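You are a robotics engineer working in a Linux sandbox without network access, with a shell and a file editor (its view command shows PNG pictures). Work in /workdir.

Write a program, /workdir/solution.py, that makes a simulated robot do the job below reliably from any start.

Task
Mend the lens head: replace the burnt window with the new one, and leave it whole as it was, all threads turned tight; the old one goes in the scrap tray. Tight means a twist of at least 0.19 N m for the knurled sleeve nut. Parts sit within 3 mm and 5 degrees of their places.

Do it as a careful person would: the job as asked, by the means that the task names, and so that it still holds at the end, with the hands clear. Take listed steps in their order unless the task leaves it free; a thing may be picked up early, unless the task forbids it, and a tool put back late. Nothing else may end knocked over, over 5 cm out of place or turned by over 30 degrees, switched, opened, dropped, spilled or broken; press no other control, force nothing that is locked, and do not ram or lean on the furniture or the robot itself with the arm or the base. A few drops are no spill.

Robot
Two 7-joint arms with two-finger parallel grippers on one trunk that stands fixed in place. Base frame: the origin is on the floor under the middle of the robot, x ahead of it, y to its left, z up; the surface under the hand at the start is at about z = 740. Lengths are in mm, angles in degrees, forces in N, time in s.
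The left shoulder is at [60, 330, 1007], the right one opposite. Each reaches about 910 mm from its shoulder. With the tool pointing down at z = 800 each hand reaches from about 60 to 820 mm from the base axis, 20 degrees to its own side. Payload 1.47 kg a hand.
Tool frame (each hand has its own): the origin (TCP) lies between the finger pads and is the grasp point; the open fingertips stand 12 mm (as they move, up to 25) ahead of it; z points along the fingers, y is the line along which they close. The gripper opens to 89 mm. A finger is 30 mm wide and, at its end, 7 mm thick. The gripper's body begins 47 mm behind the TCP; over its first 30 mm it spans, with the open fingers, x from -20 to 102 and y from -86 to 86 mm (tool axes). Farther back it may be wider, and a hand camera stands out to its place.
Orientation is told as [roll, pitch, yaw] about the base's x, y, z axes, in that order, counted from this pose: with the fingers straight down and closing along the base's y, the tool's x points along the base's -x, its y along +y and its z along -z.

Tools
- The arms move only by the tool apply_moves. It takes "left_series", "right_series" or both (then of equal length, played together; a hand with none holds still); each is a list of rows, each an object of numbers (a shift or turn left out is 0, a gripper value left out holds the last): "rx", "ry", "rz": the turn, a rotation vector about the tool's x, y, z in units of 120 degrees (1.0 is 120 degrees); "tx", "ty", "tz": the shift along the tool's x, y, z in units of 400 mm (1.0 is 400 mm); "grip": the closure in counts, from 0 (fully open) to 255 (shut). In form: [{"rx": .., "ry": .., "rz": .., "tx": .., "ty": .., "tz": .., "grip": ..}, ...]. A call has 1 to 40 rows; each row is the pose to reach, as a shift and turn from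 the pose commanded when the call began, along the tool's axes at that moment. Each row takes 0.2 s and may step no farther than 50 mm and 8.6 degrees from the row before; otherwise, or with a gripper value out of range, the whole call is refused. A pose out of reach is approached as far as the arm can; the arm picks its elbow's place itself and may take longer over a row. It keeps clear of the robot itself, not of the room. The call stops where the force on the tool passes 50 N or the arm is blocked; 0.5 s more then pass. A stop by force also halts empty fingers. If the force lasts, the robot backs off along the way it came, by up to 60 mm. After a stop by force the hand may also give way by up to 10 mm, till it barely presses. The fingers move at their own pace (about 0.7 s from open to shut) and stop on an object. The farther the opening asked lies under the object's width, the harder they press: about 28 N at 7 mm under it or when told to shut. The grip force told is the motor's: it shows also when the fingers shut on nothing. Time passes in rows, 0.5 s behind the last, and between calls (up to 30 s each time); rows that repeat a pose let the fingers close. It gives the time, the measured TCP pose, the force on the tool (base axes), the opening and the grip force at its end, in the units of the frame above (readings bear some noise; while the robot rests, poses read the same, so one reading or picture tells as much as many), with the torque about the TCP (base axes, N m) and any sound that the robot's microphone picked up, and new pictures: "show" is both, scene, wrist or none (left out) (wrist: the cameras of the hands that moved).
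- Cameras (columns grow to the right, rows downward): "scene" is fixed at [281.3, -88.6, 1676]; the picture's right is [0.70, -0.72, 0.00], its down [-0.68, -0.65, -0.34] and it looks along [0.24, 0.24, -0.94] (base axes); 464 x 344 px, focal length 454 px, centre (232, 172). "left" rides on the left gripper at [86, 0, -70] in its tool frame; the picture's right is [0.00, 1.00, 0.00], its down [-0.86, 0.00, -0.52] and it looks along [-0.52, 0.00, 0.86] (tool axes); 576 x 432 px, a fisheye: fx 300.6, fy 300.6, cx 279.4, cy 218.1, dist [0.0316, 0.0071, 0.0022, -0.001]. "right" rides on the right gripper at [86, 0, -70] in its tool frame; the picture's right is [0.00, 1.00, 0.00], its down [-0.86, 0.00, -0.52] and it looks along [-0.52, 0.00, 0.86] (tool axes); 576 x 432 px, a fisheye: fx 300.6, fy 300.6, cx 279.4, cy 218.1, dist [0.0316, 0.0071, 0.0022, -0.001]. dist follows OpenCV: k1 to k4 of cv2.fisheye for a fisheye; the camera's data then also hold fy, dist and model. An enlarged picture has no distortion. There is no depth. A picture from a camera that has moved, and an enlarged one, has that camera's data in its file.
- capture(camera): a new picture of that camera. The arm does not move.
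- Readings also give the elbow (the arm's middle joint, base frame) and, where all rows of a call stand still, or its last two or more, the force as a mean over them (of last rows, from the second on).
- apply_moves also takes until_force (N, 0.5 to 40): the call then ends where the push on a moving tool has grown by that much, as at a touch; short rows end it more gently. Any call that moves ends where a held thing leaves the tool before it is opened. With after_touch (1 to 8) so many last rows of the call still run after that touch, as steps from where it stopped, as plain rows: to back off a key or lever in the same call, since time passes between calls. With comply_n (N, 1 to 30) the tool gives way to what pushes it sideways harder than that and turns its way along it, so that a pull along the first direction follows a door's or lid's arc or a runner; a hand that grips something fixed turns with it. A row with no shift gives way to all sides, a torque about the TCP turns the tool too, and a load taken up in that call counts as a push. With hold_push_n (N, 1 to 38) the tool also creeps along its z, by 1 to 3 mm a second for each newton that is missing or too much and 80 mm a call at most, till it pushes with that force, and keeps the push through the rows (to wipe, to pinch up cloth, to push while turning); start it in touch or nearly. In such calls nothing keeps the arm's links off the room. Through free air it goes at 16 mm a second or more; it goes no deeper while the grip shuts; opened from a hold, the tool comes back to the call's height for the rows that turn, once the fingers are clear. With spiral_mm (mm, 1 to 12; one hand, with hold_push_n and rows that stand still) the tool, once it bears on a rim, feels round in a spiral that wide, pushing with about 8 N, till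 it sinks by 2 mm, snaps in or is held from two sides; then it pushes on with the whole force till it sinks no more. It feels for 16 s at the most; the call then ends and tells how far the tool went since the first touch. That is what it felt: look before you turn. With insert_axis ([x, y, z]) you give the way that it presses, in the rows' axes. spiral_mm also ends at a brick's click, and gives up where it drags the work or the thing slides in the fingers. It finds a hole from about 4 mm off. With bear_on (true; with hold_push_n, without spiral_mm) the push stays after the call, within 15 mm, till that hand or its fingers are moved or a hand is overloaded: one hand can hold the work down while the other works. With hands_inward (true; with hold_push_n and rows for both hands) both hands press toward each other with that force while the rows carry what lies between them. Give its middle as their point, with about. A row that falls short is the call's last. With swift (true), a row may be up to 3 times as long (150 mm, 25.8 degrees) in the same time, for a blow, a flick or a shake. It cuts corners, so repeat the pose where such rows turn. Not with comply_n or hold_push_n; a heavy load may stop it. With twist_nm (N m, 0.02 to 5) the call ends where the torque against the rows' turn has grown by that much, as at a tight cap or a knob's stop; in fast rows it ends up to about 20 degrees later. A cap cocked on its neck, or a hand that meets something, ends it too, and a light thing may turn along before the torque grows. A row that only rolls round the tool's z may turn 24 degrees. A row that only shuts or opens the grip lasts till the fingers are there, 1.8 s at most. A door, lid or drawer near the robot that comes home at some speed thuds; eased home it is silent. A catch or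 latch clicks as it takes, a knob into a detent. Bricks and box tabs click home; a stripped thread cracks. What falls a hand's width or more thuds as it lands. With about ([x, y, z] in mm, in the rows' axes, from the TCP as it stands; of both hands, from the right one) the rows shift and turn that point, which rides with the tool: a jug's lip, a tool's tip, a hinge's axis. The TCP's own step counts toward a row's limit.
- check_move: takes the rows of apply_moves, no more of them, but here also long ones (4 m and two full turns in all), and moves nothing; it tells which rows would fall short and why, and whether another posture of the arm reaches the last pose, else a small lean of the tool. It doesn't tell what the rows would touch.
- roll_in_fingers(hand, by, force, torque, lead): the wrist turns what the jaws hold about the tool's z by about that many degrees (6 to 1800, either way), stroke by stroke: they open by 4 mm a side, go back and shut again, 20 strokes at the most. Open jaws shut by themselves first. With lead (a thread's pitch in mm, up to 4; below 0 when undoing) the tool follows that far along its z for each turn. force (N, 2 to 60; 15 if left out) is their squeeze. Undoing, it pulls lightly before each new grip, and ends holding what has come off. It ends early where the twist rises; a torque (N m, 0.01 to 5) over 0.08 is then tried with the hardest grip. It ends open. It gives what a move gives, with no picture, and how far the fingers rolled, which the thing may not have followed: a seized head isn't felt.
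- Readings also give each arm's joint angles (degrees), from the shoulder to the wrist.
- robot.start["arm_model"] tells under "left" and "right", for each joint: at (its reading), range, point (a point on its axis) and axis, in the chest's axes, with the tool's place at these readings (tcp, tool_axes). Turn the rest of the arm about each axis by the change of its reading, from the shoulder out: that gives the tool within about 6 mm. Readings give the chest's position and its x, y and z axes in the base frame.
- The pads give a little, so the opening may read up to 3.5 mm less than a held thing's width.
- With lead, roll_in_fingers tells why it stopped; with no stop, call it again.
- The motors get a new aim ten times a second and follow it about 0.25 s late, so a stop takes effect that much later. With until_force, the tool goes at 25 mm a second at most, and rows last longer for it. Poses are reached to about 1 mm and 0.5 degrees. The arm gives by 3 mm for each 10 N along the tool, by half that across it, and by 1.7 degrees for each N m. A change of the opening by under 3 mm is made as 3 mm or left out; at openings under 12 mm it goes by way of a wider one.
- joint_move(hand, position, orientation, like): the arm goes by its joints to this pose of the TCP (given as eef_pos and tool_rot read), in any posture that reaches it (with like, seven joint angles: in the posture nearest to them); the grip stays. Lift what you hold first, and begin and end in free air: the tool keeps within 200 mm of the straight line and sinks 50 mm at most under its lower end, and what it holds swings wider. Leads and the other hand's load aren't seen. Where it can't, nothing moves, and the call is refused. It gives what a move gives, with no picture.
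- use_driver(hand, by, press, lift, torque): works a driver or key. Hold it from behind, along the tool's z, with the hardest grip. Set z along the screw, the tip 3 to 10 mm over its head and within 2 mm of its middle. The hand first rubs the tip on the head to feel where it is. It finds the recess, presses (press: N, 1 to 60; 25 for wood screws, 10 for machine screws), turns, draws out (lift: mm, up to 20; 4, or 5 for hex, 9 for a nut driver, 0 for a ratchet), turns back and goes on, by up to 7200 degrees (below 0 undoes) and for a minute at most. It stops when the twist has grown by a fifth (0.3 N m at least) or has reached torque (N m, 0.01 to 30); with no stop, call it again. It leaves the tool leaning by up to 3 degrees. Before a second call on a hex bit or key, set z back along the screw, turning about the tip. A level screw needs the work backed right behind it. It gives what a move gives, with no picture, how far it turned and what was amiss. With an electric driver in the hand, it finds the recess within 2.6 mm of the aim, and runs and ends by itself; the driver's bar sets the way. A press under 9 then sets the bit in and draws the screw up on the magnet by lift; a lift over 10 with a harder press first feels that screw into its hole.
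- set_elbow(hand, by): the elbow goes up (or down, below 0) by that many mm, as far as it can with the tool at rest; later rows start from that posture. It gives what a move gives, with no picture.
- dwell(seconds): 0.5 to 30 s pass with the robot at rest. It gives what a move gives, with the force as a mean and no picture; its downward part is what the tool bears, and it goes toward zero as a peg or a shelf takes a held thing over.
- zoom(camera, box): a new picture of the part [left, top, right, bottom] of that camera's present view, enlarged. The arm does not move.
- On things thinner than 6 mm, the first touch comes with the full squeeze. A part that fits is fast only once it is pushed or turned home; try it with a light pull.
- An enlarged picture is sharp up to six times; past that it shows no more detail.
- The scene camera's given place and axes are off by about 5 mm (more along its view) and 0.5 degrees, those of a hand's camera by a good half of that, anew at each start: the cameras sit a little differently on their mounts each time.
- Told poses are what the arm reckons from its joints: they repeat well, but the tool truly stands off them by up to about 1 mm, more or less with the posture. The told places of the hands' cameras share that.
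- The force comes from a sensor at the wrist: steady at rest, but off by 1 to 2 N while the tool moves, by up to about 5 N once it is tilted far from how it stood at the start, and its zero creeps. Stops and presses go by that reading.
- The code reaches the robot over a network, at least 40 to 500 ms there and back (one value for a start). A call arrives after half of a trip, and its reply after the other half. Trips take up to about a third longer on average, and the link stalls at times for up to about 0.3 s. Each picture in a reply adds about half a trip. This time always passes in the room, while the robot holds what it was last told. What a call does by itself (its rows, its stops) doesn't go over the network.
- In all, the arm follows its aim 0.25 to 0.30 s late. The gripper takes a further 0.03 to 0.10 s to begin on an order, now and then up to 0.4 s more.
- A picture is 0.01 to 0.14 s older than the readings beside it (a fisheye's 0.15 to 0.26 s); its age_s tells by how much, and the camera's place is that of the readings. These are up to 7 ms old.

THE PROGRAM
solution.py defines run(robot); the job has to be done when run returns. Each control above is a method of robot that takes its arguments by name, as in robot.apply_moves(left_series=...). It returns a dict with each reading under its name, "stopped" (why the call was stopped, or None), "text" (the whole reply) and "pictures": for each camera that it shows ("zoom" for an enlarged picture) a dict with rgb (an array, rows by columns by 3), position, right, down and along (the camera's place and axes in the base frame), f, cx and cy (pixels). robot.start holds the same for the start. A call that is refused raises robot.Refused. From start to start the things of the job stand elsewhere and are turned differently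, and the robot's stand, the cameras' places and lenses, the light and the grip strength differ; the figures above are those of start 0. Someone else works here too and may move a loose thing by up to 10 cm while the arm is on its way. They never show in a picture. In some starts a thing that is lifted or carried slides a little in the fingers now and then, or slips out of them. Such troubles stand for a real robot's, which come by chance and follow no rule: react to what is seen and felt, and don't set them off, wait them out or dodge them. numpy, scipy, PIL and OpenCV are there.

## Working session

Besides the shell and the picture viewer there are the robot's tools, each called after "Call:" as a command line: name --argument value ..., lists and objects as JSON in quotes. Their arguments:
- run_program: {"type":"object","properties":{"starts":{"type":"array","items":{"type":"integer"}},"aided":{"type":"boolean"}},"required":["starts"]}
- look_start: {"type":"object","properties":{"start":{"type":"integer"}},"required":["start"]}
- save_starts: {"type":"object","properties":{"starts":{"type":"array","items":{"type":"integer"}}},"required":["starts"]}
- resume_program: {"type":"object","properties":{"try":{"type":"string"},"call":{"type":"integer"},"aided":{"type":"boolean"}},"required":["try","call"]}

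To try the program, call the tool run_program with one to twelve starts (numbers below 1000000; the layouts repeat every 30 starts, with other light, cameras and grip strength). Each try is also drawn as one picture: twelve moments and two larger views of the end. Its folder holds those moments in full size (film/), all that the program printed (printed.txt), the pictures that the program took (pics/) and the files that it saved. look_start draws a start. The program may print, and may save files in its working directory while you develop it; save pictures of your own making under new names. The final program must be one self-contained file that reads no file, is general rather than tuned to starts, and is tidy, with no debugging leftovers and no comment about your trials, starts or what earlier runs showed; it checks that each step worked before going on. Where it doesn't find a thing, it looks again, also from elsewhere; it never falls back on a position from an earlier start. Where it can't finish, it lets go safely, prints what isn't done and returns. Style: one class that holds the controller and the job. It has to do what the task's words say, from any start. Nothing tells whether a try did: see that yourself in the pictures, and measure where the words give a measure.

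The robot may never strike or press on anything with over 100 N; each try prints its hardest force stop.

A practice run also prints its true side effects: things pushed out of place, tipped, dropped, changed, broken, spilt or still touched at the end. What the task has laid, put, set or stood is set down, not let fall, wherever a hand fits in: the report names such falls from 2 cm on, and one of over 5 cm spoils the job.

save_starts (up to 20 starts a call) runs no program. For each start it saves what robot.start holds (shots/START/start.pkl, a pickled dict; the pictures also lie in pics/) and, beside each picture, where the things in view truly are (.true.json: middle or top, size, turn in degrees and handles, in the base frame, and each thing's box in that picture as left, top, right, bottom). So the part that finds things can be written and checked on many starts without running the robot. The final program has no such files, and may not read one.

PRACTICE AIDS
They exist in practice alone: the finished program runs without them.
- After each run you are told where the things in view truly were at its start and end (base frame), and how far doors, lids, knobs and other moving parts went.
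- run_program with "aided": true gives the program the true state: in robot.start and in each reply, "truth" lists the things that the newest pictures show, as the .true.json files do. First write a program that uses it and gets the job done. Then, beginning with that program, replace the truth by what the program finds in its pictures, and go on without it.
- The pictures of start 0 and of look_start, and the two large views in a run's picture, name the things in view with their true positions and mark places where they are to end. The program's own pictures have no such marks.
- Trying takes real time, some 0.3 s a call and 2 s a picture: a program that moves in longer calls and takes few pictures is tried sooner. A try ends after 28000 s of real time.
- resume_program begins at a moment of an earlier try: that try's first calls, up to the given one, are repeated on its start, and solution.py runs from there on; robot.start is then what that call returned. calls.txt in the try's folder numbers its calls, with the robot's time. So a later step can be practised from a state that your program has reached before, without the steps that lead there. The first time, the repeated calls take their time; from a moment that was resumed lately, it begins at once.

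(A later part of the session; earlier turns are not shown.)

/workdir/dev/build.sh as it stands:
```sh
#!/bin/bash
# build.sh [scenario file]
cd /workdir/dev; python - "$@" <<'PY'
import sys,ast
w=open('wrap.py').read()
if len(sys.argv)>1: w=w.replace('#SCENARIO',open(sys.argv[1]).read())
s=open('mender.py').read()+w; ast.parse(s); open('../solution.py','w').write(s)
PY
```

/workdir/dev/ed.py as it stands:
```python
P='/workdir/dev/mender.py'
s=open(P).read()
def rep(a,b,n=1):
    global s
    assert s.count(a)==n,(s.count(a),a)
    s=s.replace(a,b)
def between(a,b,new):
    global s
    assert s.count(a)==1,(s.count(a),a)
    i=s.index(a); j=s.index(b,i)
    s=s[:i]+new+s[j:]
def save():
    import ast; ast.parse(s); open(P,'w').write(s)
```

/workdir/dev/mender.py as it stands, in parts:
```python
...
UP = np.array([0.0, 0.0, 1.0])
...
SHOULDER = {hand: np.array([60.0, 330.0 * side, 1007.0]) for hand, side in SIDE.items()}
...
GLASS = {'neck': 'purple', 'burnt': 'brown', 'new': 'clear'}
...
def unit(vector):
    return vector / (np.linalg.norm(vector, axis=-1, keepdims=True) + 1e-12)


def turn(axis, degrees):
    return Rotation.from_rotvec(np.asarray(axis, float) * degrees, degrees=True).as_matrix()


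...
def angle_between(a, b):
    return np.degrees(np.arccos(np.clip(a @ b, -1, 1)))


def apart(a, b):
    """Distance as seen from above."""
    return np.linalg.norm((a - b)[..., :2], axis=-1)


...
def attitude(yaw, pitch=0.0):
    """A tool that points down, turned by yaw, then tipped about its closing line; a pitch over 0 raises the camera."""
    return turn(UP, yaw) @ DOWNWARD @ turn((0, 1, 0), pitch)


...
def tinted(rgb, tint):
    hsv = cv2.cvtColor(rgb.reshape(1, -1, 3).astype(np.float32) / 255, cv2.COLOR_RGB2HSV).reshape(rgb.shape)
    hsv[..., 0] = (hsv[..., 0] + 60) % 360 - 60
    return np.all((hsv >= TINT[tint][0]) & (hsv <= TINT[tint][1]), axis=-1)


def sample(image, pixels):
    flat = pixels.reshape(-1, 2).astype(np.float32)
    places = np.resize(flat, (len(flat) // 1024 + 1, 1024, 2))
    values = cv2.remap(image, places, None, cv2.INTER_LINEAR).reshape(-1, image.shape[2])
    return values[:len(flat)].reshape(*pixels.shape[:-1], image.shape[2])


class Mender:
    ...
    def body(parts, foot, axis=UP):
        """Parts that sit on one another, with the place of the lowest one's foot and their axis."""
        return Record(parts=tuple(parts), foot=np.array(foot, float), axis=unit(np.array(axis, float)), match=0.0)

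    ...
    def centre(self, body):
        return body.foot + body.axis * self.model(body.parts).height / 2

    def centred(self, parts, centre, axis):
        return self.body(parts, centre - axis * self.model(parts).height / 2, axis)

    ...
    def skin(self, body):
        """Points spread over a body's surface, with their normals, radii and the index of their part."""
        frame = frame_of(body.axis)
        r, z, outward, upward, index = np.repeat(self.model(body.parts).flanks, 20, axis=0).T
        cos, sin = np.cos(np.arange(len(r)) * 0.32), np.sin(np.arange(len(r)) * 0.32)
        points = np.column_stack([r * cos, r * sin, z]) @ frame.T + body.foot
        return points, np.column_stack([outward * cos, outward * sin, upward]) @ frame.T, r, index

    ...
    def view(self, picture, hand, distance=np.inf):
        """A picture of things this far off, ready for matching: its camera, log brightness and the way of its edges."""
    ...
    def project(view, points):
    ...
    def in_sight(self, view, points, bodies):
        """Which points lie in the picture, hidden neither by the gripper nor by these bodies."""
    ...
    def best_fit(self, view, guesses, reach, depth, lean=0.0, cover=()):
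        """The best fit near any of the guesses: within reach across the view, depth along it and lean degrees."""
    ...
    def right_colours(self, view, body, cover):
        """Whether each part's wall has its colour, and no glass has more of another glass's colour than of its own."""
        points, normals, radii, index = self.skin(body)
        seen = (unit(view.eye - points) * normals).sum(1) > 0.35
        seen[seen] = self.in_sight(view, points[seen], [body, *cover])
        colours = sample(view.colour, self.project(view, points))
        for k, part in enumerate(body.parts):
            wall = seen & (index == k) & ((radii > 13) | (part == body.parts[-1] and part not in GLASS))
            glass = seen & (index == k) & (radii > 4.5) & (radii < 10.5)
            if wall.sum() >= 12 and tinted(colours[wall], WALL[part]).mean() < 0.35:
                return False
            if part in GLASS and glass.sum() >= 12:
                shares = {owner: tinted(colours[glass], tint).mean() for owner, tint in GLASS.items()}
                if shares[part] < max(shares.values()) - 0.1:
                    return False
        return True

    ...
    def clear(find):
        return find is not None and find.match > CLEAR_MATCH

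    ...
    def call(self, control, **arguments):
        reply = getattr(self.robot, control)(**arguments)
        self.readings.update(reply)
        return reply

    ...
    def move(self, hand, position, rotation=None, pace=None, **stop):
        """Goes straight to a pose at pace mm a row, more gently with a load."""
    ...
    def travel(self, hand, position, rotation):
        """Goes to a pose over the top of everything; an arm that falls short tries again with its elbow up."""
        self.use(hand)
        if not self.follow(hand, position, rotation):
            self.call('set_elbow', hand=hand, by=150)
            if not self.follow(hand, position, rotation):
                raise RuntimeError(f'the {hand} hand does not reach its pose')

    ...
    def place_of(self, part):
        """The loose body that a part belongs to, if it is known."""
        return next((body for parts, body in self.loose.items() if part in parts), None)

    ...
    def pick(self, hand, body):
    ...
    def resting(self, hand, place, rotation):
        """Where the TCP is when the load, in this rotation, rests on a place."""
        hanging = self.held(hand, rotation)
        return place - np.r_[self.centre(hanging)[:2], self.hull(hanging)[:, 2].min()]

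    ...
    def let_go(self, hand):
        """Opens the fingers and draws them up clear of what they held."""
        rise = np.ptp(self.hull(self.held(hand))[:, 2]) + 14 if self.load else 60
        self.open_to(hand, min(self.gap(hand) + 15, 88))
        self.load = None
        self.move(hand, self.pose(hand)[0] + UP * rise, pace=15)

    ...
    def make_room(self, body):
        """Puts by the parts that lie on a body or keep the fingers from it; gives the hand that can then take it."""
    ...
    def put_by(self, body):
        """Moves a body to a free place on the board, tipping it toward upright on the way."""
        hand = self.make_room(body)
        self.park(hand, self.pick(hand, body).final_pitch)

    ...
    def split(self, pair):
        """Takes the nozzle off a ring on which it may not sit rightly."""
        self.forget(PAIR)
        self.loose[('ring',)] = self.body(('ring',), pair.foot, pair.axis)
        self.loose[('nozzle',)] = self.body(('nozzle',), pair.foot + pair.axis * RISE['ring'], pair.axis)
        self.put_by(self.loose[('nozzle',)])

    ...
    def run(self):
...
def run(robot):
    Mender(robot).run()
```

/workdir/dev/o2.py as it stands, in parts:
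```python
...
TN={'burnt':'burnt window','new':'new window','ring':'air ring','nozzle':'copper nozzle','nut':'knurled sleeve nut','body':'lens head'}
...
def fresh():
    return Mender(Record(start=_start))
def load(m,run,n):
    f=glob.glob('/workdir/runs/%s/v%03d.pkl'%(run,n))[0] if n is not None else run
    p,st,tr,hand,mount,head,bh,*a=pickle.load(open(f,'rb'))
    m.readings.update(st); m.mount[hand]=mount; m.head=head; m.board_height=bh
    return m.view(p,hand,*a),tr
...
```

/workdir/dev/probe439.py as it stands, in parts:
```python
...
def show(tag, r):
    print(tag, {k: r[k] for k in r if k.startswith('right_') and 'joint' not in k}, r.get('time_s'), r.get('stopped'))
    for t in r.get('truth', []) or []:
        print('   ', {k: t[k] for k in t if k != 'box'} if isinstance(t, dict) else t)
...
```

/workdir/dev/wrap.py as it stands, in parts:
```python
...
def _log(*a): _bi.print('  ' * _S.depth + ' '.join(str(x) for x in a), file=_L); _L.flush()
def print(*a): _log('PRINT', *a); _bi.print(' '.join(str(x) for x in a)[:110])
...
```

```bash
cd /workdir; grep -nE "zoom|capture|dwell" runs/047_start27/calls.txt | awk '{printf "%s:%s:%s ", $1,$2,$4}' | sed 's/[0-9]*:\([0-9]*:\)/\1/g'; echo; ls runs/047_start27/pics/*.png | xargs -n1 basename | tr '\n' ' '
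```

```text
6:10.8:capture 7:11.8:zoom 9:14.4:zoom 11:17.4:zoom 13:20.1:zoom 21:33.8:zoom 23:36.7:capture 24:38.1:zoom 29:43.7:zoom 30:44.3:zoom 57:111.4:zoom 63:120.2:zoom 71:127.8:zoom 72:128.3:zoom 80:141.2:zoom 86:150.1:zoom 90:158.5:capture 91:158.9:zoom 93:161.5:zoom 95:164.0:zoom 101:171.9:zoom 102:172.5:zoom 109:183.8:capture 110:184.4:zoom 117:194.4:zoom 118:195.0:capture 126:208.3:zoom 128:210.1:zoom 133:219.0:dwell 141:232.1:zoom 143:243.7:capture 144:245.1:zoom 145:246.3:zoom 146:247.6:zoom 147:249.6:zoom 148:256.4:zoom 149:263.6:zoom 150:271.0:zoom 151:278.1:zoom 154:287.2:capture 155:288.1:zoom 161:301.7:zoom 162:302.2:zoom 163:303.2:zoom 164:311.6:dwell 171:323.5:zoom 173:329.0:capture 174:330.4:zoom 175:331.5:zoom 176:332.9:zoom 182:346.5:zoom 183:347.1:zoom 184:348.0:zoom 185:356.2:dwell 192:368.1:zoom 195:374.5:capture 196:375.9:zoom 197:377.0:zoom 198:378.3:zoom 199:380.2:zoom 200:382.2:zoom 201:389.2:zoom 202:396.5:zoom 203:403.8:zoom 204:411.5:zoom 207:420.7:capture 208:421.6:zoom 215:436.5:zoom 216:437.1:zoom 217:438.0:zoom 218:446.2:dwell 225:458.1:zoom 227:463.3:capture 228:464.7:zoom 229:465.8:zoom 230:467.0:zoom 231:468.9:zoom 232:470.8:zoom 233:477.9:zoom 234:485.0:zoom 235:492.4:zoom 236:499.7:zoom 239:503.9:capture 240:504.9:zoom 246:518.1:zoom 247:518.7:zoom 248:519.7:zoom 249:528.3:dwell 
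000_left.png 000_right.png 000_scene.png 008_right.png 009_zoom.png 011_zoom.png 014_zoom.png 016_zoom.png 026_zoom.png 029_right.png 030_zoom.png 036_zoom.png 037_zoom.png 074_zoom.png 081_zoom.png 090_zoom.png 091_zoom.png 101_zoom.png 108_zoom.png 113_left.png 114_zoom.png 116_zoom.png 119_zoom.png 125_zoom.png 126_zoom.png 135_left.png 136_zoom.png 144_zoom.png 145_left.png 154_zoom.png 156_zoom.png 171_zoom.png 174_right.png 175_zoom.png 176_zoom.png 177_zoom.png 178_zoom.png 179_zoom.png 181_zoom.png 182_zoom.png 184_zoom.png 188_right.png 189_zoom.png 195_zoom.png 196_zoom.png 198_zoom.png 207_zoom.png 209_right.png 210_zoom.png 211_zoom.png 212_zoom.png 219_zoom.png 220_zoom.png 221_zoom.png 230_zoom.png 233_right.png 234_zoom.png 235_zoom.png 236_zoom.png 238_zoom.png 239_zoom.png 240_zoom.png 241_zoom.png 242_zoom.png 244_zoom.png 247_right.png 248_zoom.png 256_zoom.png 257_zoom.png 258_zoom.png 267_zoom.png 269_right.png 270_zoom.png 271_zoom.png 272_zoom.png 273_zoom.png 274_zoom.png 275_zoom.png 277_zoom.png 278_zoom.png 279_zoom.png 283_right.png 284_zoom.png 290_zoom.png 291_zoom.png 292_zoom.png 
```

```bash
cd /workdir; python - <<'EOF'
from PIL import Image, ImageDraw
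fs=['154_zoom','156_zoom','175_zoom','189_zoom','195_zoom','196_zoom','198_zoom','210_zoom','212_zoom','219_zoom','220_zoom','221_zoom','248_zoom','256_zoom','257_zoom','290_zoom']
W=420
out=Image.new('RGB',(W*4,W*4))
for i,f in enumerate(fs):
    im=Image.open(f'runs/047_start27/pics/{f}.png').convert('RGB')
    s=W/max(im.size); im=im.resize((int(im.size[0]*s),int(im.size[1]*s)))
    ImageDraw.Draw(im).text((5,5),f,fill=(255,0,0))
    out.paste(im,((i%4)*W,(i//4)*W))
out.save('pics/show.png')
EOF
cat runs/047_start27/pics/219_zoom.json; cat dev/o2.py
```

```text
{"position": [422.5, -194.9, 891.7], "right": [0.0037, 1.0, 0.0038], "down": [0.8579, -0.0051, 0.5138], "along": [0.5139, 0.0013, -0.8579], "f": 1214.0, "cx": 285.3, "cy": 288.3, "age_s": 0.225}"""offline helpers for dev/mender.py on saved views"""
import sys; sys.path.insert(0,'/workdir/dev')
import pickle, glob, time, numpy as np, cv2
from mender import *
np.set_printoptions(precision=1, suppress=True, linewidth=200)
TN={'burnt':'burnt window','new':'new window','ring':'air ring','nozzle':'copper nozzle','nut':'knurled sleeve nut','body':'lens head'}
_start=pickle.load(open('/workdir/shots/1/start.pkl','rb'))
def fresh():
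    return Mender(Record(start=_start))
def load(m,run,n):
    f=glob.glob('/workdir/runs/%s/v%03d.pkl'%(run,n))[0] if n is not None else run
    p,st,tr,hand,mount,head,bh,*a=pickle.load(open(f,'rb'))
    m.readings.update(st); m.mount[hand]=mount; m.head=head; m.board_height=bh
    return m.view(p,hand,*a),tr
def old(m,f):
    p,st,tr=pickle.load(open(f,'rb')); h='left' if '_left' in f else 'right'
    m.readings.update(st)
    return m.view(p,h),tr
def tfoot(tr,part):
    if part=='neck': return tfoot(tr,'body')+[0,0,57.5]
    t=tr[TN[part]]; return np.array(t['centre'][:2]+[t['foot_top_z'][0]],float)
def draw(m,v,bodies=(),cover=()):
    im=(255*(v.picture['rgb']/255.)**0.7).astype(np.uint8)
    for b in bodies:
        P,T=m.contour(v,b,cover)
        for u,w in m.project(v,P): cv2.circle(im,(int(u*16),int(w*16)),14,(0,255,0),-1,cv2.LINE_AA,4)
    return im
def mont(ims,cols,out,scale=1):
    h=max(i.shape[0] for i in ims); w=max(i.shape[1] for i in ims)
    ims=[np.pad(i,((0,h-i.shape[0]),(0,w-i.shape[1]),(0,0))) for i in ims]; ims+=[ims[0]*0]*(-len(ims)%cols)
    im=np.vstack([np.hstack(ims[i:i+cols]) for i in range(0,len(ims),cols)])[...,::-1]
    cv2.imwrite(out,cv2.resize(im,None,fx=scale,fy=scale,interpolation=cv2.INTER_AREA))
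```

View /workdir/pics/show.png

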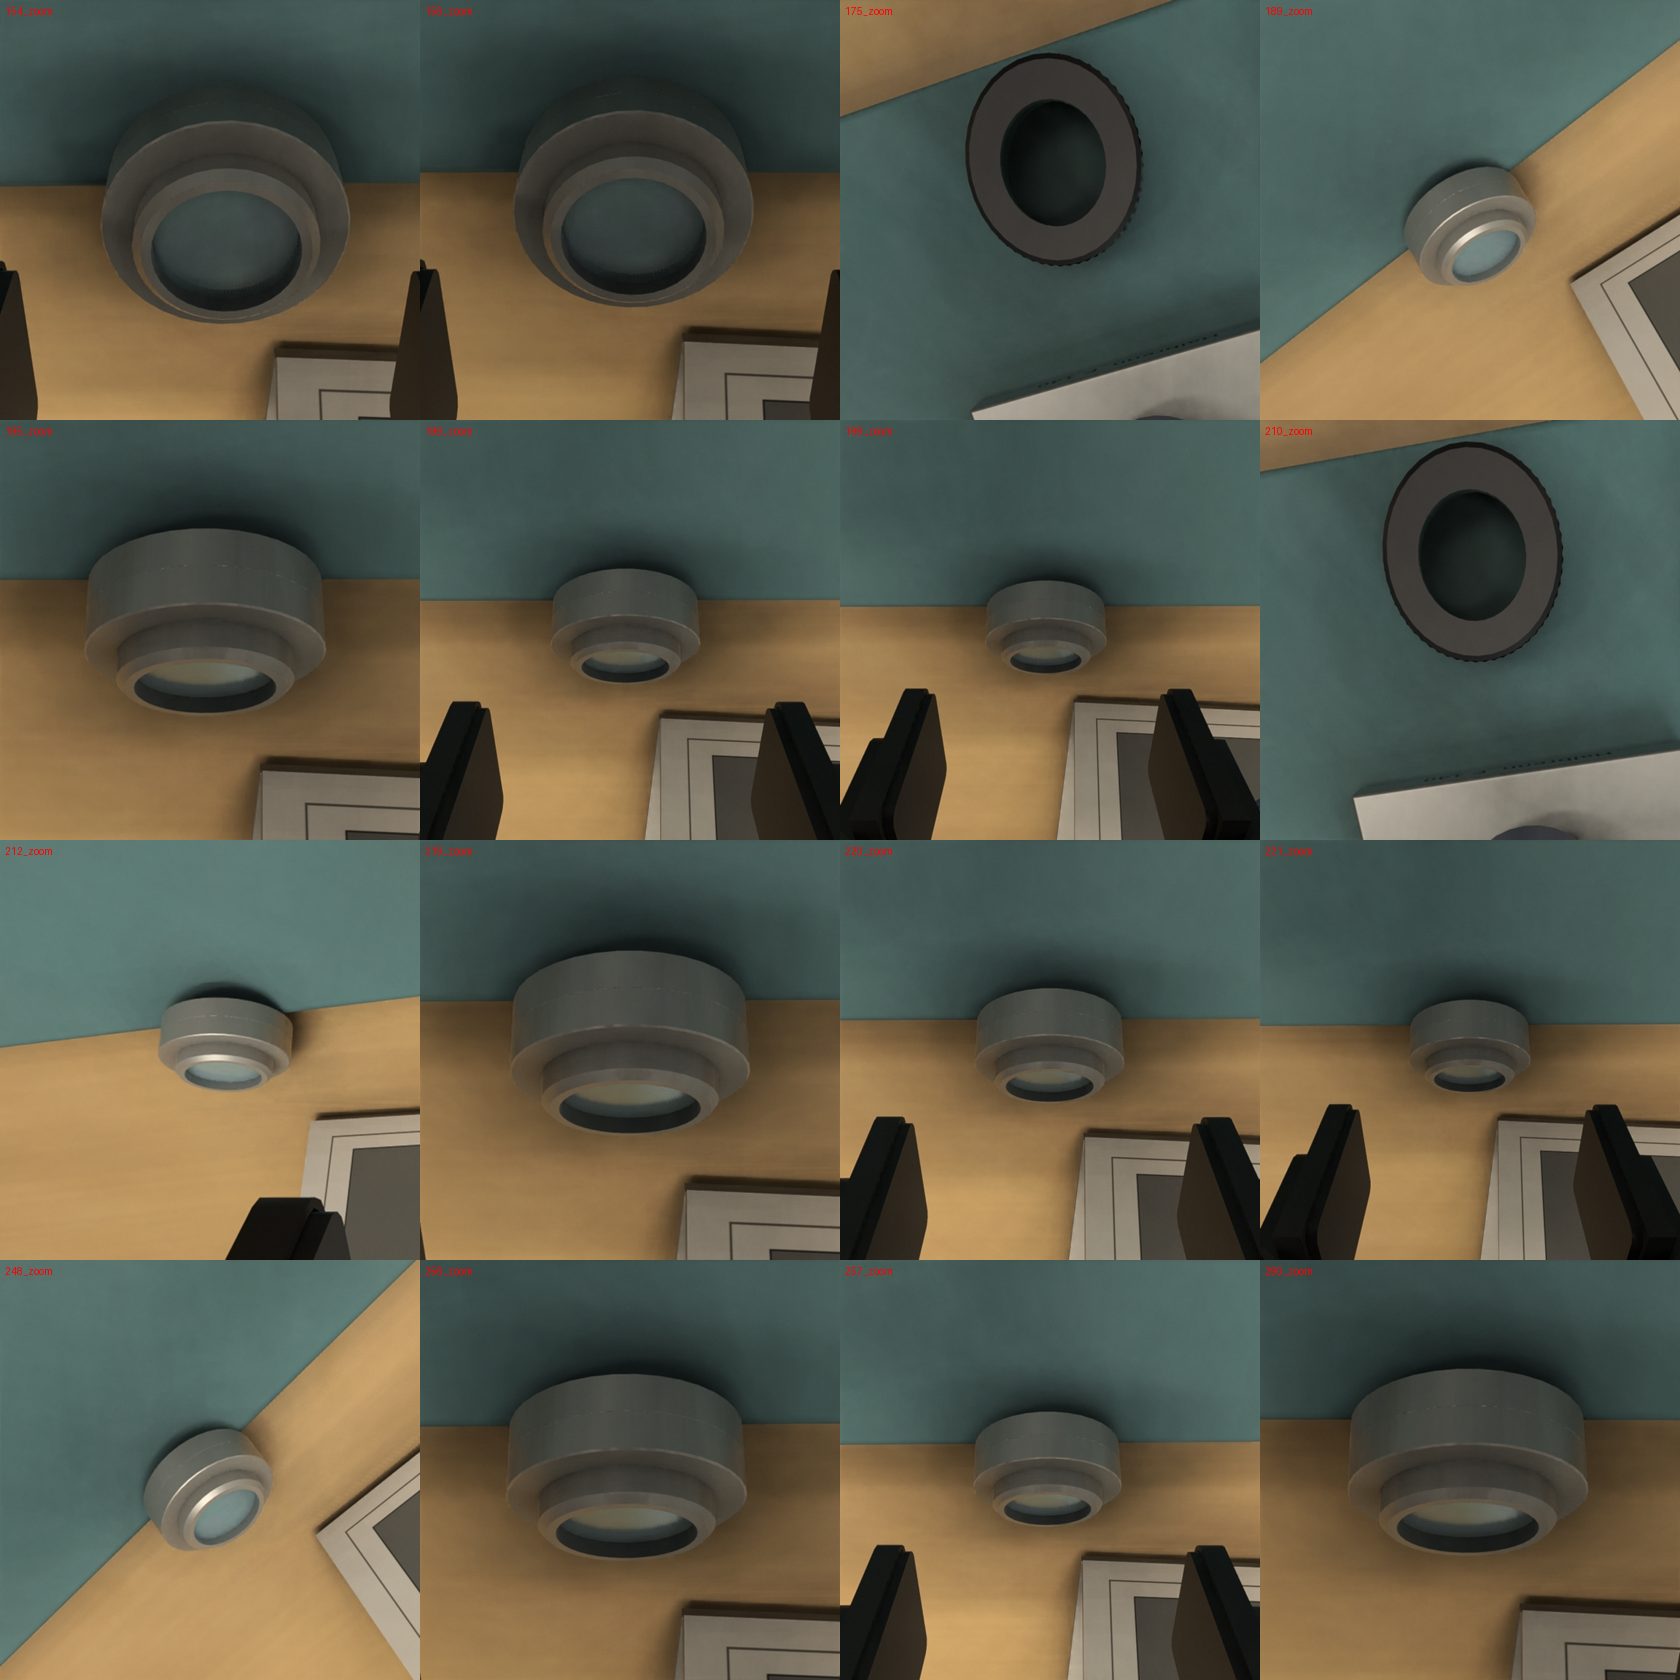

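```bash
cd /workdir; cat > dev/t27.py <<'EOF'
from o2 import *
import json
from PIL import Image
m=fresh()
def zview(name,run='047_start27'):
    p=json.load(open(f'/workdir/runs/{run}/pics/{name}.json')); p={k:np.array(v) if isinstance(v,list) else v for k,v in p.items()}
    p['rgb']=np.array(Image.open(f'/workdir/runs/{run}/pics/{name}.png').convert('RGB'))
    m.readings['right_eef_pos']=[0,0,2000.]; m.readings['right_tool_rot']=[0,0,0]
    return m.view(p,'right',np.linalg.norm(p['position']-(506,-195,759)))
for name in ['189_zoom','195_zoom','196_zoom','198_zoom','212_zoom','219_zoom','248_zoom','256_zoom','290_zoom']:
    v=zview(name)
    g=m.centred(('new',),np.array([506,-195,759.]),turn((0,1,0),28)@UP)
    b=m.best_fit(v,[g],12,12,5)
    P,N,r,i=m.skin(b); c=(unit(v.eye-P)*N).sum(1); seen=c>0.35; seen[seen]=m.in_sight(v,P[seen],[b])
    col=sample(v.colour,m.project(v,P)); gl=seen&(r>4.5)&(r<10.5)
    print(name,m.centre(b),'tilt %.0f match %.2f'%(angle_between(b.axis,UP),b.match),m.right_colours(v,b,()),'cos %.2f n %d'%(c[gl].mean() if gl.any() else 0,gl.sum()),{o:round(tinted(col[gl],t).mean(),2) for o,t in GLASS.items()} if gl.any() else '', 'wall %.2f'%tinted(col[seen&(r>13)],'dull').mean())
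EOF
cd dev; python t27.py; ls scen*; cat scen8.py | head -80
```

```text
189_zoom [ 502.6 -193.2  760.7] tilt 35 match 0.85 True cos 0.54 n 54 {'neck': np.float64(0.0), 'burnt': np.float64(0.02), 'new': np.float64(0.83)} wall 1.00
195_zoom [ 502.4 -194.6  760.9] tilt 35 match 0.78 False cos 0.36 n 41 {'neck': np.float64(0.0), 'burnt': np.float64(0.29), 'new': np.float64(0.0)} wall 0.97
196_zoom [ 502.3 -194.5  761. ] tilt 35 match 0.79 False cos 0.36 n 41 {'neck': np.float64(0.0), 'burnt': np.float64(0.32), 'new': np.float64(0.0)} wall 0.98
198_zoom [ 501.3 -194.7  761.3] tilt 29 match 0.58 False cos 0.46 n 49 {'neck': np.float64(0.0), 'burnt': np.float64(0.51), 'new': np.float64(0.02)} wall 0.99
212_zoom [ 500.7 -194.2  761.2] tilt 30 match 0.61 True cos 0.46 n 48 {'neck': np.float64(0.0), 'burnt': np.float64(0.27), 'new': np.float64(0.25)} wall 0.98
219_zoom [ 502.5 -194.5  760.9] tilt 35 match 0.77 False cos 0.36 n 33 {'neck': np.float64(0.0), 'burnt': np.float64(0.39), 'new': np.float64(0.0)} wall 0.97
248_zoom [ 503.  -193.2  760.9] tilt 35 match 0.86 True cos 0.56 n 55 {'neck': np.float64(0.0), 'burnt': np.float64(0.02), 'new': np.float64(0.84)} wall 1.00
256_zoom [ 502.6 -194.4  760.8] tilt 35 match 0.78 False cos 0.36 n 41 {'neck': np.float64(0.0), 'burnt': np.float64(0.32), 'new': np.float64(0.07)} wall 0.98
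290_zoom [ 502.5 -194.5  760.8] tilt 35 match 0.79 False cos 0.36 n 39 {'neck': np.float64(0.0), 'burnt': np.float64(0.31), 'new': np.float64(0.03)} wall 0.97
scen.py
scen2.py
scen3.py
scen4.py
scen5.py
scen6.py
scen7.py
scen8.py
import os, re
def hooks(m):
    n = int(re.search(r'start(\d+)', os.getcwd())[1]); rng = np.random.default_rng(n); kind = 1 if n in (160, 163, 166, 169, 181) else 3
    st = Record(bias=None, k=0)
    lower, check, plan, play, drag = m.lower_onto_head, m.check_load, m.plan_grasp, m.play, m.drag_clear
    if kind == 0:   # a sideways error in seating
        def lower_onto_head(hand):
            a = rng.uniform(0, 6.28); st.bias = rng.uniform(1.5, 3.5) * np.array([np.cos(a), np.sin(a), 0]) * (1 if st.k < 6 else 0); st.k += 1; _log('BIAS', st.bias)
            try: return lower(hand)
            finally: st.bias = None
        def check_load(hand):
            check(hand)
            if st.bias is not None: m.load.foot = m.load.foot + st.bias
        m.lower_onto_head, m.check_load = lower_onto_head, check_load
    if kind == 1:   # no grasp for a loose part, once each; the first lifts are dropped to give odd poses
        done = set(); draw = m.draw_off
        def plan_grasp(hand, body):
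            if body.parts in m.loose and body.parts not in done and not m.in_tray(body) and body.parts != m.askew: return None
            return plan(hand, body)
        def drag_clear(hand, body):
            done.add(body.parts); _log('DRAG', _fmt(body)); return drag(hand, body)
        room = m.make_room
        def make_room(body):
            if body.parts in m.loose and body.parts not in done:
                drag_clear(m.hands_for(body.foot)[0], body); raise RuntimeError('dragged %s' % (body.parts,))
            return room(body)
        def draw_off(hand, body, *a):
            ok = draw(hand, body, *a)
            if ok:
                st.k += 1
                if st.k in (1, 2, 3) and rng.random() < 0.75:
                    a = rng.uniform(0, 6.28); p = m.pose(hand)[0]; m.move(hand, np.r_[p[:2], 950])
                    m.move(hand, np.r_[m.head[:2] + np.array([-abs(np.cos(a)) * 52, np.sin(a) * 72]), 930]); _log('DROP', _fmt(m.held(hand)))
                    m.call('apply_moves', **{hand + '_series': [{'grip': 0}]}); m.load = None; raise RuntimeError('dropped on purpose %d' % st.k)
            return ok
        m.make_room, m.draw_off = make_room, draw_off
    if kind == 2:   # the load sinks out of the fingers just over its seat, and they shut again
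        settle = m.settle; seen = set()
        def settle2(hand, position, rotation):
            settle(hand, position, rotation)
            if m.load and m.load.parts not in seen and m.load.parts != ('nut',):
                seen.add(m.load.parts); _log('SINK', m.load.parts)
                m.call('apply_moves', **{hand + '_series': [{'grip': counts(50)}]}); m.call('apply_moves', **{hand + '_series': [{'grip': 255}]})
                raise RuntimeError('sunk on purpose %s' % (m.load.parts,))
        m.settle = settle2
```

```bash
cd /workdir/dev; cat > t28.py <<'EOF'
from o2 import *
import re, os, sys
from multiprocessing import Pool
pat=re.compile(r'recognise view(\d+) <(new|burnt) \[([^\]]*)\] tilt ([\d.]+) hd (-?\d+) m ([\d.]+) err \[([^\]]*)\] truetilt (\S+)> colour (\w+)')
def work(run):
    m=fresh(); out=[]; seen=set()
    for l in open(f'/workdir/runs/{run}/log.txt'):
        x=pat.search(l)
        if not x or float(x[6])<0.6 or not os.path.exists(f'/workdir/runs/{run}/v{int(x[1]):03d}.pkl'): continue
        foot=np.array(x[3].split(),float); ax=turn(UP,float(x[5]))@turn((0,1,0),float(x[4]))@UP
        key=(x[1],round(float(x[4])/20))
        if key in seen: continue
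        if float(x[4])<4 and x[9]=='True' and foot[2]>748 and np.random.rand()>0.1: continue
        seen.add(key)
        v,tr=load(m,run,int(x[1])); b=m.body((x[2],),foot,ax); c0=m.centre(b)
        true=[p for p in ('new','burnt') if TN[p] in tr and np.linalg.norm(c0-tr[TN[p]]['centre'])<7 and abs((tr[TN[p]].get('tilt') or 0)-float(x[4]))<12]
        if not true: continue
        P,N,r,i=m.skin(b); c=(unit(v.eye-P)*N).sum(1); s=c>0.35; s[s]=m.in_sight(v,P[s],[b])
        col=sample(v.colour,m.project(v,P)); gl=s&(r>4.5)&(r<10.5)
        if gl.sum()<12: continue
        out.append((run,int(x[1]),true[0],float(x[4]),float(c0[2]),float(c[gl].mean()),*[float(tinted(col[gl],t).mean()) for t in GLASS.values()]))
    return out
if __name__=='__main__':
    runs=[r for r in sorted(os.listdir('/workdir/runs')) if os.path.exists(f'/workdir/runs/{r}/log.txt') and int(r[:3])>=14]
    def safe(r):
        try: return work(r)
        except Exception as e: return []
    rows=sum(map(safe,runs),[]); pickle.dump(rows,open('glass.pkl','wb'))
    for part,k in (('new',8),('burnt',7)):
        for lo,hi in ((.35,.45),(.45,.55),(.55,.65),(.65,.75),(.75,.85),(.85,1)):
            R=[r for r in rows if r[2]==part and lo<=r[5]<hi]
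            bad=[r for r in R if r[k]<max(r[6:])-0.1]; amb=[r for r in R if r[15-k]>=max(r[6:])-0.1]
            print(part,lo,len(R),'rejected',len(bad),'other passes',len(amb),[(r[0],r[1],r[3],round(r[4])) for r in bad[:4]])
EOF
time python t28.py
```

```text
new 0.35 0 rejected 0 other passes 0 []
new 0.45 16 rejected 0 other passes 0 []
new 0.55 11 rejected 0 other passes 0 []
new 0.65 31 rejected 0 other passes 0 []
new 0.75 22 rejected 0 other passes 0 []
new 0.85 53 rejected 0 other passes 2 []
burnt 0.35 0 rejected 0 other passes 0 []
burnt 0.45 8 rejected 0 other passes 0 []
burnt 0.55 19 rejected 0 other passes 0 []
burnt 0.65 23 rejected 0 other passes 0 []
burnt 0.75 36 rejected 0 other passes 0 []
burnt 0.85 67 rejected 0 other passes 0 []
real	0m30.785s
user	0m26.606s
sys	0m2.187s
```

```bash
cd /workdir/dev; python - <<'EOF'
from ed import *
rep('''        """Whether each part's wall has its colour, and no glass has more of another glass's colour than of its own."""
        points, normals, radii, index = self.skin(body)
        seen = (unit(view.eye - points) * normals).sum(1) > 0.35
''','''        """Whether each part's wall has its colour, and no glass has more of another glass's colour than of its own.

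        Glass that is seen aslant takes on the colour of its surroundings, so it does not count.
        """
        points, normals, radii, index = self.skin(body)
        facing = (unit(view.eye - points) * normals).sum(1)
        seen = facing > 0.35
''')
rep('''            glass = seen & (index == k) & (radii > 4.5) & (radii < 10.5)
''','''            glass = seen & (facing > 0.53) & (index == k) & (radii > 4.5) & (radii < 10.5)
''')
save()
EOF
python t27.py | cut -c1-70
cat > scen9.py <<'EOF'
import os, re
def hooks(m):
    """The new window is left over the board's edges or on the table, several times; only its recovery is run."""
    n = int(re.search(r'start(\d+)', os.getcwd())[1]); rng = np.random.default_rng(n)
    st = Record(k=0)
    def next_step():
        body = m.place_of('new')
        if not body: raise RuntimeError('the new window is not to be found')
        if body.axis[2] < 0.98:
            m.put_by(body); return True
        if st.k == 4: return False
        hand = m.make_room(body); m.pick(hand, body)
        head = np.array(_S.truth['teal kit board']['centre'], float) + (35, 0, 6)
        kind = (n + st.k) % 4; st.k += 1
        over = rng.uniform(1.5, 12) if rng.random() < 0.75 else rng.uniform(24, 40)
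        if kind in (0, 1): place = head + (82.5 + over, -rng.uniform(110, 290), 0)
        elif kind == 2: place = head + (-152.5 - min(over, 24), rng.uniform(-280, 20), 0)
        else: place = head + (rng.uniform(-120, 30), -320 - over, 0)
        place[0] -= max(apart(place, SHOULDER['right']) - 660, 0)
        _log('STAGE', kind, over, place); m.troubles.clear()
        rotation = attitude(0); pos = m.resting(hand, place, rotation)
        m.travel(hand, pos + UP * 25, rotation); m.move(hand, pos - UP * (12 if over > 23 else -0.5), pace=2, until_force=3)
        m.let_go(hand); m.call('dwell', seconds=1)
        raise RuntimeError('staged %d' % st.k)
    m.next_step = next_step
EOF
./build.sh scen9.py
```

```text
189_zoom [ 502.6 -193.2  760.7] tilt 35 match 0.85 True cos 0.54 n 54 
195_zoom [ 502.4 -194.6  760.9] tilt 35 match 0.78 True cos 0.36 n 41 
196_zoom [ 502.3 -194.5  761. ] tilt 35 match 0.79 True cos 0.36 n 41 
198_zoom [ 501.3 -194.7  761.3] tilt 29 match 0.58 True cos 0.46 n 49 
212_zoom [ 500.7 -194.2  761.2] tilt 30 match 0.61 True cos 0.46 n 48 
219_zoom [ 502.5 -194.5  760.9] tilt 35 match 0.77 True cos 0.36 n 33 
248_zoom [ 503.  -193.2  760.9] tilt 35 match 0.86 True cos 0.56 n 55 
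256_zoom [ 502.6 -194.4  760.8] tilt 35 match 0.78 True cos 0.36 n 41 
290_zoom [ 502.5 -194.5  760.8] tilt 35 match 0.79 True cos 0.36 n 39 
```

Call:
run_program --starts '[27,50,51,52,53,54,55,56,57,59]' --aided true

```text
start 27: the program ran to its end; ended at 386 s after 217 calls; force stops 0; side effects: none; picture: runs/048_start27/film.png
truly, at the start (base frame, mm): new window middle [499.0, -195.0, 761.0], turned -72.0 degrees; copper nozzle middle [417.0, -20.0, 868.0], turned -90.0 degrees; knurled sleeve nut middle [417.0, -20.0, 840.0], turned -90.0 degrees; scrap tray top [427.0, 225.0, 756.0], turned -90.0 degrees; scrap tray middle [427.0, 225.0, 766.0], turned -90.0 degrees; lens head middle [417.0, -20.0, 791.0], turned -90.0 degrees; lens head leaflet middle [656.0, 20.0, 873.0], turned -94.0 degrees; teal kit board middle [382.0, -20.0, 746.0], turned -90.0 degrees
truly, at the end (base frame, mm): new window middle [241.0, -245.0, 750.0], turned 115.0 degrees; copper nozzle middle [417.0, -20.0, 868.0], turned -90.0 degrees; knurled sleeve nut middle [417.0, -20.0, 840.0], turned -90.0 degrees; scrap tray top [427.0, 225.0, 756.0], turned -90.0 degrees; scrap tray middle [427.0, 225.0, 766.0], turned -90.0 degrees; blue t-shirt middle [593.0, -521.0, 786.0], its own corners (two of the hem, then the upper outer ends) [[636.0, -423.0, 742.0], [617.0, -455.0, 741.0], [553.0, -424.0, 771.0], [567.0, -425.0, 744.0]], the middle of its top edge [572.0, -580.0, 819.0], 12% lying open
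Taking stock again: staged 1
Taking stock again: staged 2
Taking stock again: staged 3
Taking stock again: staged 4
Not done: the burnt window is not in the scrap tray; the new window is not in the head; the sleeve nut is not

start 50: the program ran to its end; ended at 380 s after 215 calls; force stops 0; side effects: none; picture: runs/048_start50/film.png
truly, at the start (base frame, mm): new window middle [440.0, -355.0, 761.0], turned -38.0 degrees; copper nozzle middle [417.0, -70.0, 868.0], turned -90.0 degrees; knurled sleeve nut middle [417.0, -70.0, 840.0], turned -90.0 degrees; scrap tray top [427.0, 175.0, 756.0], turned -90.0 degrees; scrap tray middle [427.0, 175.0, 766.0], turned -90.0 degrees; lens head middle [417.0, -70.0, 791.0], turned -90.0 degrees; teal kit board middle [382.0, -70.0, 746.0], turned -90.0 degrees; lens head leaflet middle [669.0, -129.0, 873.0], turned -94.0 degrees
truly, at the end (base frame, mm): new window middle [301.0, -67.0, 761.0], turned 16.0 degrees; copper nozzle middle [417.0, -70.0, 868.0], turned -90.0 degrees; knurled sleeve nut middle [417.0, -70.0, 840.0], turned -90.0 degrees; scrap tray top [427.0, 175.0, 756.0], turned -90.0 degrees; scrap tray middle [427.0, 175.0, 766.0], turned -90.0 degrees; blue t-shirt middle [594.0, -571.0, 786.0], its own corners (two of the hem, then the upper outer ends) [[636.0, -473.0, 742.0], [618.0, -505.0, 741.0], [554.0, -474.0, 771.0], [568.0, -475.0, 744.0]], the middle of its top edge [572.0, -629.0, 819.0], 12% lying open; lens head middle [417.0, -70.0, 791.0], turned -90.0 degrees; teal kit board middle [382.0, -70.0, 746.0], turned -90.0 degrees
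Taking stock again: the new window is not where it was
Taking stock again: staged 1
Taking stock again: staged 2
Taking stock again: staged 3
Taking stock again: staged 4
Not done: the burnt window is not in the scrap tray; the new window is not in the head; the sleeve nut is not

start 51: the program ran to its end; ended at 470 s after 241 calls; force stops 0; side effects: none; picture: runs/048_start51/film.png
truly, at the start (base frame, mm): new window middle [575.0, -183.0, 761.0], turned -26.0 degrees; copper nozzle middle [517.0, -20.0, 868.0], turned -90.0 degrees; knurled sleeve nut middle [517.0, -20.0, 840.0], turned -90.0 degrees; scrap tray top [527.0, 225.0, 756.0], turned -90.0 degrees; scrap tray middle [527.0, 225.0, 766.0], turned -90.0 degrees; lens head middle [517.0, -20.0, 791.0], turned -90.0 degrees; teal kit board middle [482.0, -20.0, 746.0], turned -90.0 degrees; lens head leaflet middle [788.0, -71.0, 873.0], turned -103.0 degrees
truly, at the end (base frame, mm): new window middle [399.0, -94.0, 761.0], turned -98.0 degrees; copper nozzle middle [517.0, -20.0, 868.0], turned -90.0 degrees; knurled sleeve nut middle [517.0, -20.0, 840.0], turned -90.0 degrees; scrap tray top [527.0, 225.0, 756.0], turned -90.0 degrees; scrap tray middle [527.0, 225.0, 766.0], turned -90.0 degrees
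Taking stock again: staged 1
Taking stock again: the right hand was stopped: stopped in row 4 (right hand): the held thing left the tool; t
Taking stock again: the fingers met something on the way to the new window
Taking stock again: staged 3
Taking stock again: staged 4
Not done: the burnt window is not in the scrap tray; the new window is not in the head; the sleeve nut is not

start 52: the program ran to its end; ended at 332 s after 194 calls; force stops 0; side effects: none; picture: runs/048_start52/film.png
truly, at the start (base frame, mm): new window middle [432.0, -322.0, 761.0], turned 65.0 degrees; copper nozzle middle [417.0, -20.0, 868.0], turned -90.0 degrees; knurled sleeve nut middle [417.0, -20.0, 840.0], turned -90.0 degrees; scrap tray top [427.0, 225.0, 756.0], turned -90.0 degrees; scrap tray middle [427.0, 225.0, 766.0], turned -90.0 degrees; lens head middle [417.0, -20.0, 791.0], turned -90.0 degrees; teal kit board middle [382.0, -20.0, 746.0], turned -90.0 degrees; lens head leaflet middle [681.0, -10.0, 873.0], turned -89.0 degrees
truly, at the end (base frame, mm): new window middle [369.0, -379.0, 750.0], turned 165.0 degrees; copper nozzle middle [417.0, -20.0, 868.0], turned -90.0 degrees; knurled sleeve nut middle [417.0, -20.0, 840.0], turned -90.0 degrees; scrap tray top [427.0, 225.0, 756.0], turned -90.0 degrees; scrap tray middle [427.0, 225.0, 766.0], turned -90.0 degrees; blue t-shirt middle [593.0, -521.0, 786.0], its own corners (two of the hem, then the upper outer ends) [[636.0, -423.0, 742.0], [618.0, -455.0, 741.0], [554.0, -424.0, 771.0], [568.0, -425.0, 744.0]], the middle of its top edge [572.0, -579.0, 819.0], 12% lying open
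Taking stock again: staged 1
Taking stock again: staged 2
Taking stock again: staged 3
Taking stock again: staged 4
Not done: the burnt window is not in the scrap tray; the new window is not in the head; the sleeve nut is not

start 53: the program ran to its end; ended at 328 s after 167 calls; force stops 0; side effects: none; picture: runs/048_start53/film.png
truly, at the start (base frame, mm): new window middle [362.0, -178.0, 761.0], turned -137.0 degrees; copper nozzle middle [417.0, -20.0, 868.0], turned -90.0 degrees; knurled sleeve nut middle [417.0, -20.0, 840.0], turned -90.0 degrees; scrap tray top [427.0, 225.0, 756.0], turned -90.0 degrees; scrap tray middle [427.0, 225.0, 766.0], turned -90.0 degrees; lens head middle [417.0, -20.0, 791.0], turned -90.0 degrees; teal kit board middle [382.0, -20.0, 746.0], turned -90.0 degrees; blue t-shirt middle [593.0, -521.0, 786.0], its own corners (two of the hem, then the upper outer ends) [[636.0, -423.0, 742.0], [618.0, -455.0, 741.0], [554.0, -424.0, 771.0], [568.0, -425.0, 744.0]], the middle of its top edge [572.0, -579.0, 819.0], 12% lying open; lens head leaflet middle [720.0, 17.0, 873.0], turned -81.0 degrees
truly, at the end (base frame, mm): new window middle [530.0, -185.0, 750.0], turned -45.0 degrees; copper nozzle middle [417.0, -20.0, 868.0], turned -90.0 degrees; knurled sleeve nut middle [417.0, -20.0, 840.0], turned -90.0 degrees; scrap tray top [427.0, 225.0, 756.0], turned -90.0 degrees; scrap tray middle [427.0, 225.0, 766.0], turned -90.0 degrees; blue t-shirt middle [593.0, -521.0, 786.0], its own corners (two of the hem, then the upper outer ends) [[636.0, -423.0, 742.0], [618.0, -455.0, 741.0], [554.0, -424.0, 771.0], [568.0, -425.0, 744.0]], the middle of its top edge [572.0, -579.0,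 819.0], 12% lying open
Taking stock again: staged 1
Taking stock again: staged 2
Taking stock again: staged 3
Taking stock again: staged 4
Not done: the burnt window is not in the scrap tray; the new window is not in the head; the sleeve nut is not

start 54: the program ran to its end; ended at 419 s after 224 calls; force stops 0; side effects: none; picture: runs/048_start54/film.png
truly, at the start (base frame, mm): new window middle [336.0, -146.0, 761.0], turned -147.0 degrees; copper nozzle middle [417.0, -20.0, 868.0], turned -90.0 degrees; knurled sleeve nut middle [417.0, -20.0, 840.0], turned -90.0 degrees; scrap tray top [427.0, 225.0, 756.0], turned -90.0 degrees; scrap tray middle [427.0, 225.0, 766.0], turned -90.0 degrees; lens head middle [417.0, -20.0, 791.0], turned -90.0 degrees; teal kit board middle [382.0, -20.0, 746.0], turned -90.0 degrees; lens head leaflet middle [689.0, 20.0, 873.0], turned -101.0 degrees; blue t-shirt middle [593.0, -521.0, 786.0], its own corners (two of the hem, then the upper outer ends) [[636.0, -423.0, 742.0], [618.0, -455.0, 741.0], [554.0, -424.0, 771.0], [568.0, -425.0, 744.0]], the middle of its top edge [572.0, -579.0, 819.0], 12% lying open
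truly, at the end (base frame, mm): new window middle [531.0, -259.0, 750.0], turned -155.0 degrees; copper nozzle middle [417.0, -20.0, 868.0], turned -90.0 degrees; knurled sleeve nut middle [417.0, -20.0, 840.0], turned -90.0 degrees; scrap tray top [427.0, 225.0, 756.0], turned -90.0 degrees; scrap tray middle [427.0, 225.0, 766.0], turned -90.0 degrees; blue t-shirt middle [593.0, -521.0, 786.0], its own corners (two of the hem, then the upper outer ends) [[636.0, -423.0, 742.0], [618.0, -455.0, 741.0], [554.0, -424.0, 771.0], [568.0, -425.0, 744.0]], the middle of its top edge [572.0, -579.0, 819.0], 12% lying open
Taking stock again: staged 1
Taking stock again: staged 2
Taking stock again: staged 3
Taking stock again: staged 4
Not done: the burnt window is not in the scrap tray; the new window is not in the head; the sleeve nut is not

start 55: the program ran to its end; ended at 382 s after 225 calls; force stops 0; side effects: none; picture: runs/048_start55/film.png
truly, at the start (base frame, mm): new window middle [405.0, -131.0, 761.0], turned 65.0 degrees; copper nozzle middle [467.0, -20.0, 868.0], turned -90.0 degrees; knurled sleeve nut middle [467.0, -20.0, 840.0], turned -90.0 degrees; scrap tray top [477.0, 225.0, 756.0], turned -90.0 degrees; lens head middle [467.0, -20.0, 791.0], turned -90.0 degrees; teal kit board middle [432.0, -20.0, 746.0], turned -90.0 degrees; scrap tray middle [477.0, 225.0, 766.0], turned -90.0 degrees; lens head leaflet middle [722.0, -25.0, 873.0], turned -98.0 degrees
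truly, at the end (base frame, mm): new window middle [354.0, 12.0, 761.0], turned -85.0 degrees; copper nozzle middle [467.0, -20.0, 868.0], turned -90.0 degrees; knurled sleeve nut middle [467.0, -20.0, 840.0], turned -90.0 degrees; scrap tray top [477.0, 225.0, 756.0], turned -90.0 degrees; scrap tray middle [477.0, 225.0, 766.0], turned -90.0 degrees; blue t-shirt middle [643.0, -521.0, 786.0], its own corners (two of the hem, then the upper outer ends) [[686.0, -423.0, 742.0], [668.0, -455.0, 741.0], [604.0, -424.0, 771.0], [618.0, -425.0, 744.0]], the middle of its top edge [622.0, -579.0, 819.0], 12% lying open
Taking stock again: staged 1
Taking stock again: staged 2
Taking stock again: staged 3
Taking stock again: staged 4
Not done: the burnt window is not in the scrap tray; the new window is not in the head; the sleeve nut is not

start 56: the program ran to its end; ended at 378 s after 219 calls; force stops 0; side effects: none; picture: runs/048_start56/film.png
truly, at the start (base frame, mm): new window middle [545.0, -426.0, 761.0], turned -164.0 degrees; copper nozzle middle [517.0, -120.0, 868.0], turned -90.0 degrees; knurled sleeve nut middle [517.0, -120.0, 840.0], turned -90.0 degrees; scrap tray top [527.0, 125.0, 756.0], turned -90.0 degrees; scrap tray middle [527.0, 125.0, 766.0], turned -90.0 degrees; lens head middle [517.0, -120.0, 791.0], turned -90.0 degrees; teal kit board middle [482.0, -120.0, 746.0], turned -90.0 degrees; lens head leaflet middle [759.0, -182.0, 873.0], turned -92.0 degrees
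truly, at the end (base frame, mm): new window middle [409.0, -99.0, 761.0], turned -117.0 degrees; copper nozzle middle [517.0, -120.0, 868.0], turned -90.0 degrees; knurled sleeve nut middle [517.0, -120.0, 840.0], turned -90.0 degrees; scrap tray top [527.0, 125.0, 756.0], turned -90.0 degrees; lens head middle [517.0, -120.0, 791.0], turned -90.0 degrees; teal kit board middle [482.0, -120.0, 746.0], turned -90.0 degrees; scrap tray middle [527.0, 125.0, 766.0], turned -90.0 degrees
Taking stock again: staged 1
Taking stock again: staged 2
Taking stock again: the new window is not where it was
Taking stock again: staged 3
Taking stock again: the right hand was stopped: stopped in row 5 (right hand): the held thing left the tool; t
Not done: the burnt window is not in the scrap tray; the new window is not in the head; the sleeve nut is not

start 57: the program ran to its end; ended at 529 s after 313 calls; force stops 0; side effects: none; picture: runs/048_start57/film.png
truly, at the start (base frame, mm): new window middle [499.0, -195.0, 761.0], turned -72.0 degrees; copper nozzle middle [417.0, -20.0, 868.0], turned -90.0 degrees; knurled sleeve nut middle [417.0, -20.0, 840.0], turned -90.0 degrees; scrap tray top [427.0, 225.0, 756.0], turned -90.0 degrees; lens head middle [417.0, -20.0, 791.0], turned -90.0 degrees; scrap tray middle [427.0, 225.0, 766.0], turned -90.0 degrees; teal kit board middle [382.0, -20.0, 746.0], turned -90.0 degrees; lens head leaflet middle [656.0, 21.0, 873.0], turned -94.0 degrees
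truly, at the end (base frame, mm): new window middle [307.0, -23.0, 761.0], turned 2.0 degrees; copper nozzle middle [417.0, -20.0, 868.0], turned -90.0 degrees; knurled sleeve nut middle [417.0, -20.0, 840.0], turned -90.0 degrees; scrap tray top [427.0, 225.0, 756.0], turned -90.0 degrees; scrap tray middle [427.0, 225.0, 766.0], turned -90.0 degrees; blue t-shirt middle [593.0, -521.0, 786.0], its own corners (two of the hem, then the upper outer ends) [[636.0, -423.0, 742.0], [618.0, -455.0, 741.0], [554.0, -424.0, 771.0], [568.0, -425.0, 744.0]], the middle of its top edge [572.0, -579.0, 819.0], 12% lying open
Taking stock again: the new window is not where it was
Taking stock again: staged 1
Taking stock again: staged 2
Taking stock again: staged 3
Taking stock again: the right hand was stopped: stopped in row 5 (right hand): the held thing left the tool; t
Taking stock again: the fingers met something on the way to the new window
Not done: the burnt window is not in the scrap tray; the new window is not in the head; the sleeve nut is not

start 59: the program ran to its end; ended at 391 s after 213 calls; force stops 0; side effects: none; picture: runs/048_start59/film.png
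truly, at the start (base frame, mm): new window middle [464.0, -340.0, 761.0], turned 32.0 degrees; copper nozzle middle [417.0, -70.0, 868.0], turned -90.0 degrees; knurled sleeve nut middle [417.0, -70.0, 840.0], turned -90.0 degrees; scrap tray top [427.0, 175.0, 756.0], turned -90.0 degrees; scrap tray middle [427.0, 175.0, 766.0], turned -90.0 degrees; lens head middle [417.0, -70.0, 791.0], turned -90.0 degrees; teal kit board middle [382.0, -70.0, 746.0], turned -90.0 degrees; lens head leaflet middle [667.0, -60.0, 873.0], turned -77.0 degrees
truly, at the end (base frame, mm): new window middle [241.0, -138.0, 750.0], turned 37.0 degrees; copper nozzle middle [417.0, -70.0, 868.0], turned -90.0 degrees; knurled sleeve nut middle [417.0, -70.0, 840.0], turned -90.0 degrees; scrap tray top [427.0, 175.0, 756.0], turned -90.0 degrees; scrap tray middle [427.0, 175.0, 766.0], turned -90.0 degrees; lens head middle [417.0, -70.0, 791.0], turned -90.0 degrees; blue t-shirt middle [594.0, -571.0, 786.0], its own corners (two of the hem, then the upper outer ends) [[636.0, -473.0, 742.0], [618.0, -505.0, 741.0], [554.0, -474.0, 771.0], [568.0, -475.0, 744.0]], the middle of its top edge [572.0, -629.0, 819.0], 12% lying open; teal kit board middle [382.0, -70.0, 746.0], turned -90.0 degrees
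Taking stock again: staged 1
Taking stock again: the new window is not where it was
Taking stock again: staged 2
Taking stock again: staged 3
Taking stock again: staged 4
Not done: the burnt window is not in the scrap tray; the new window is not in the head; the sleeve nut is not
```

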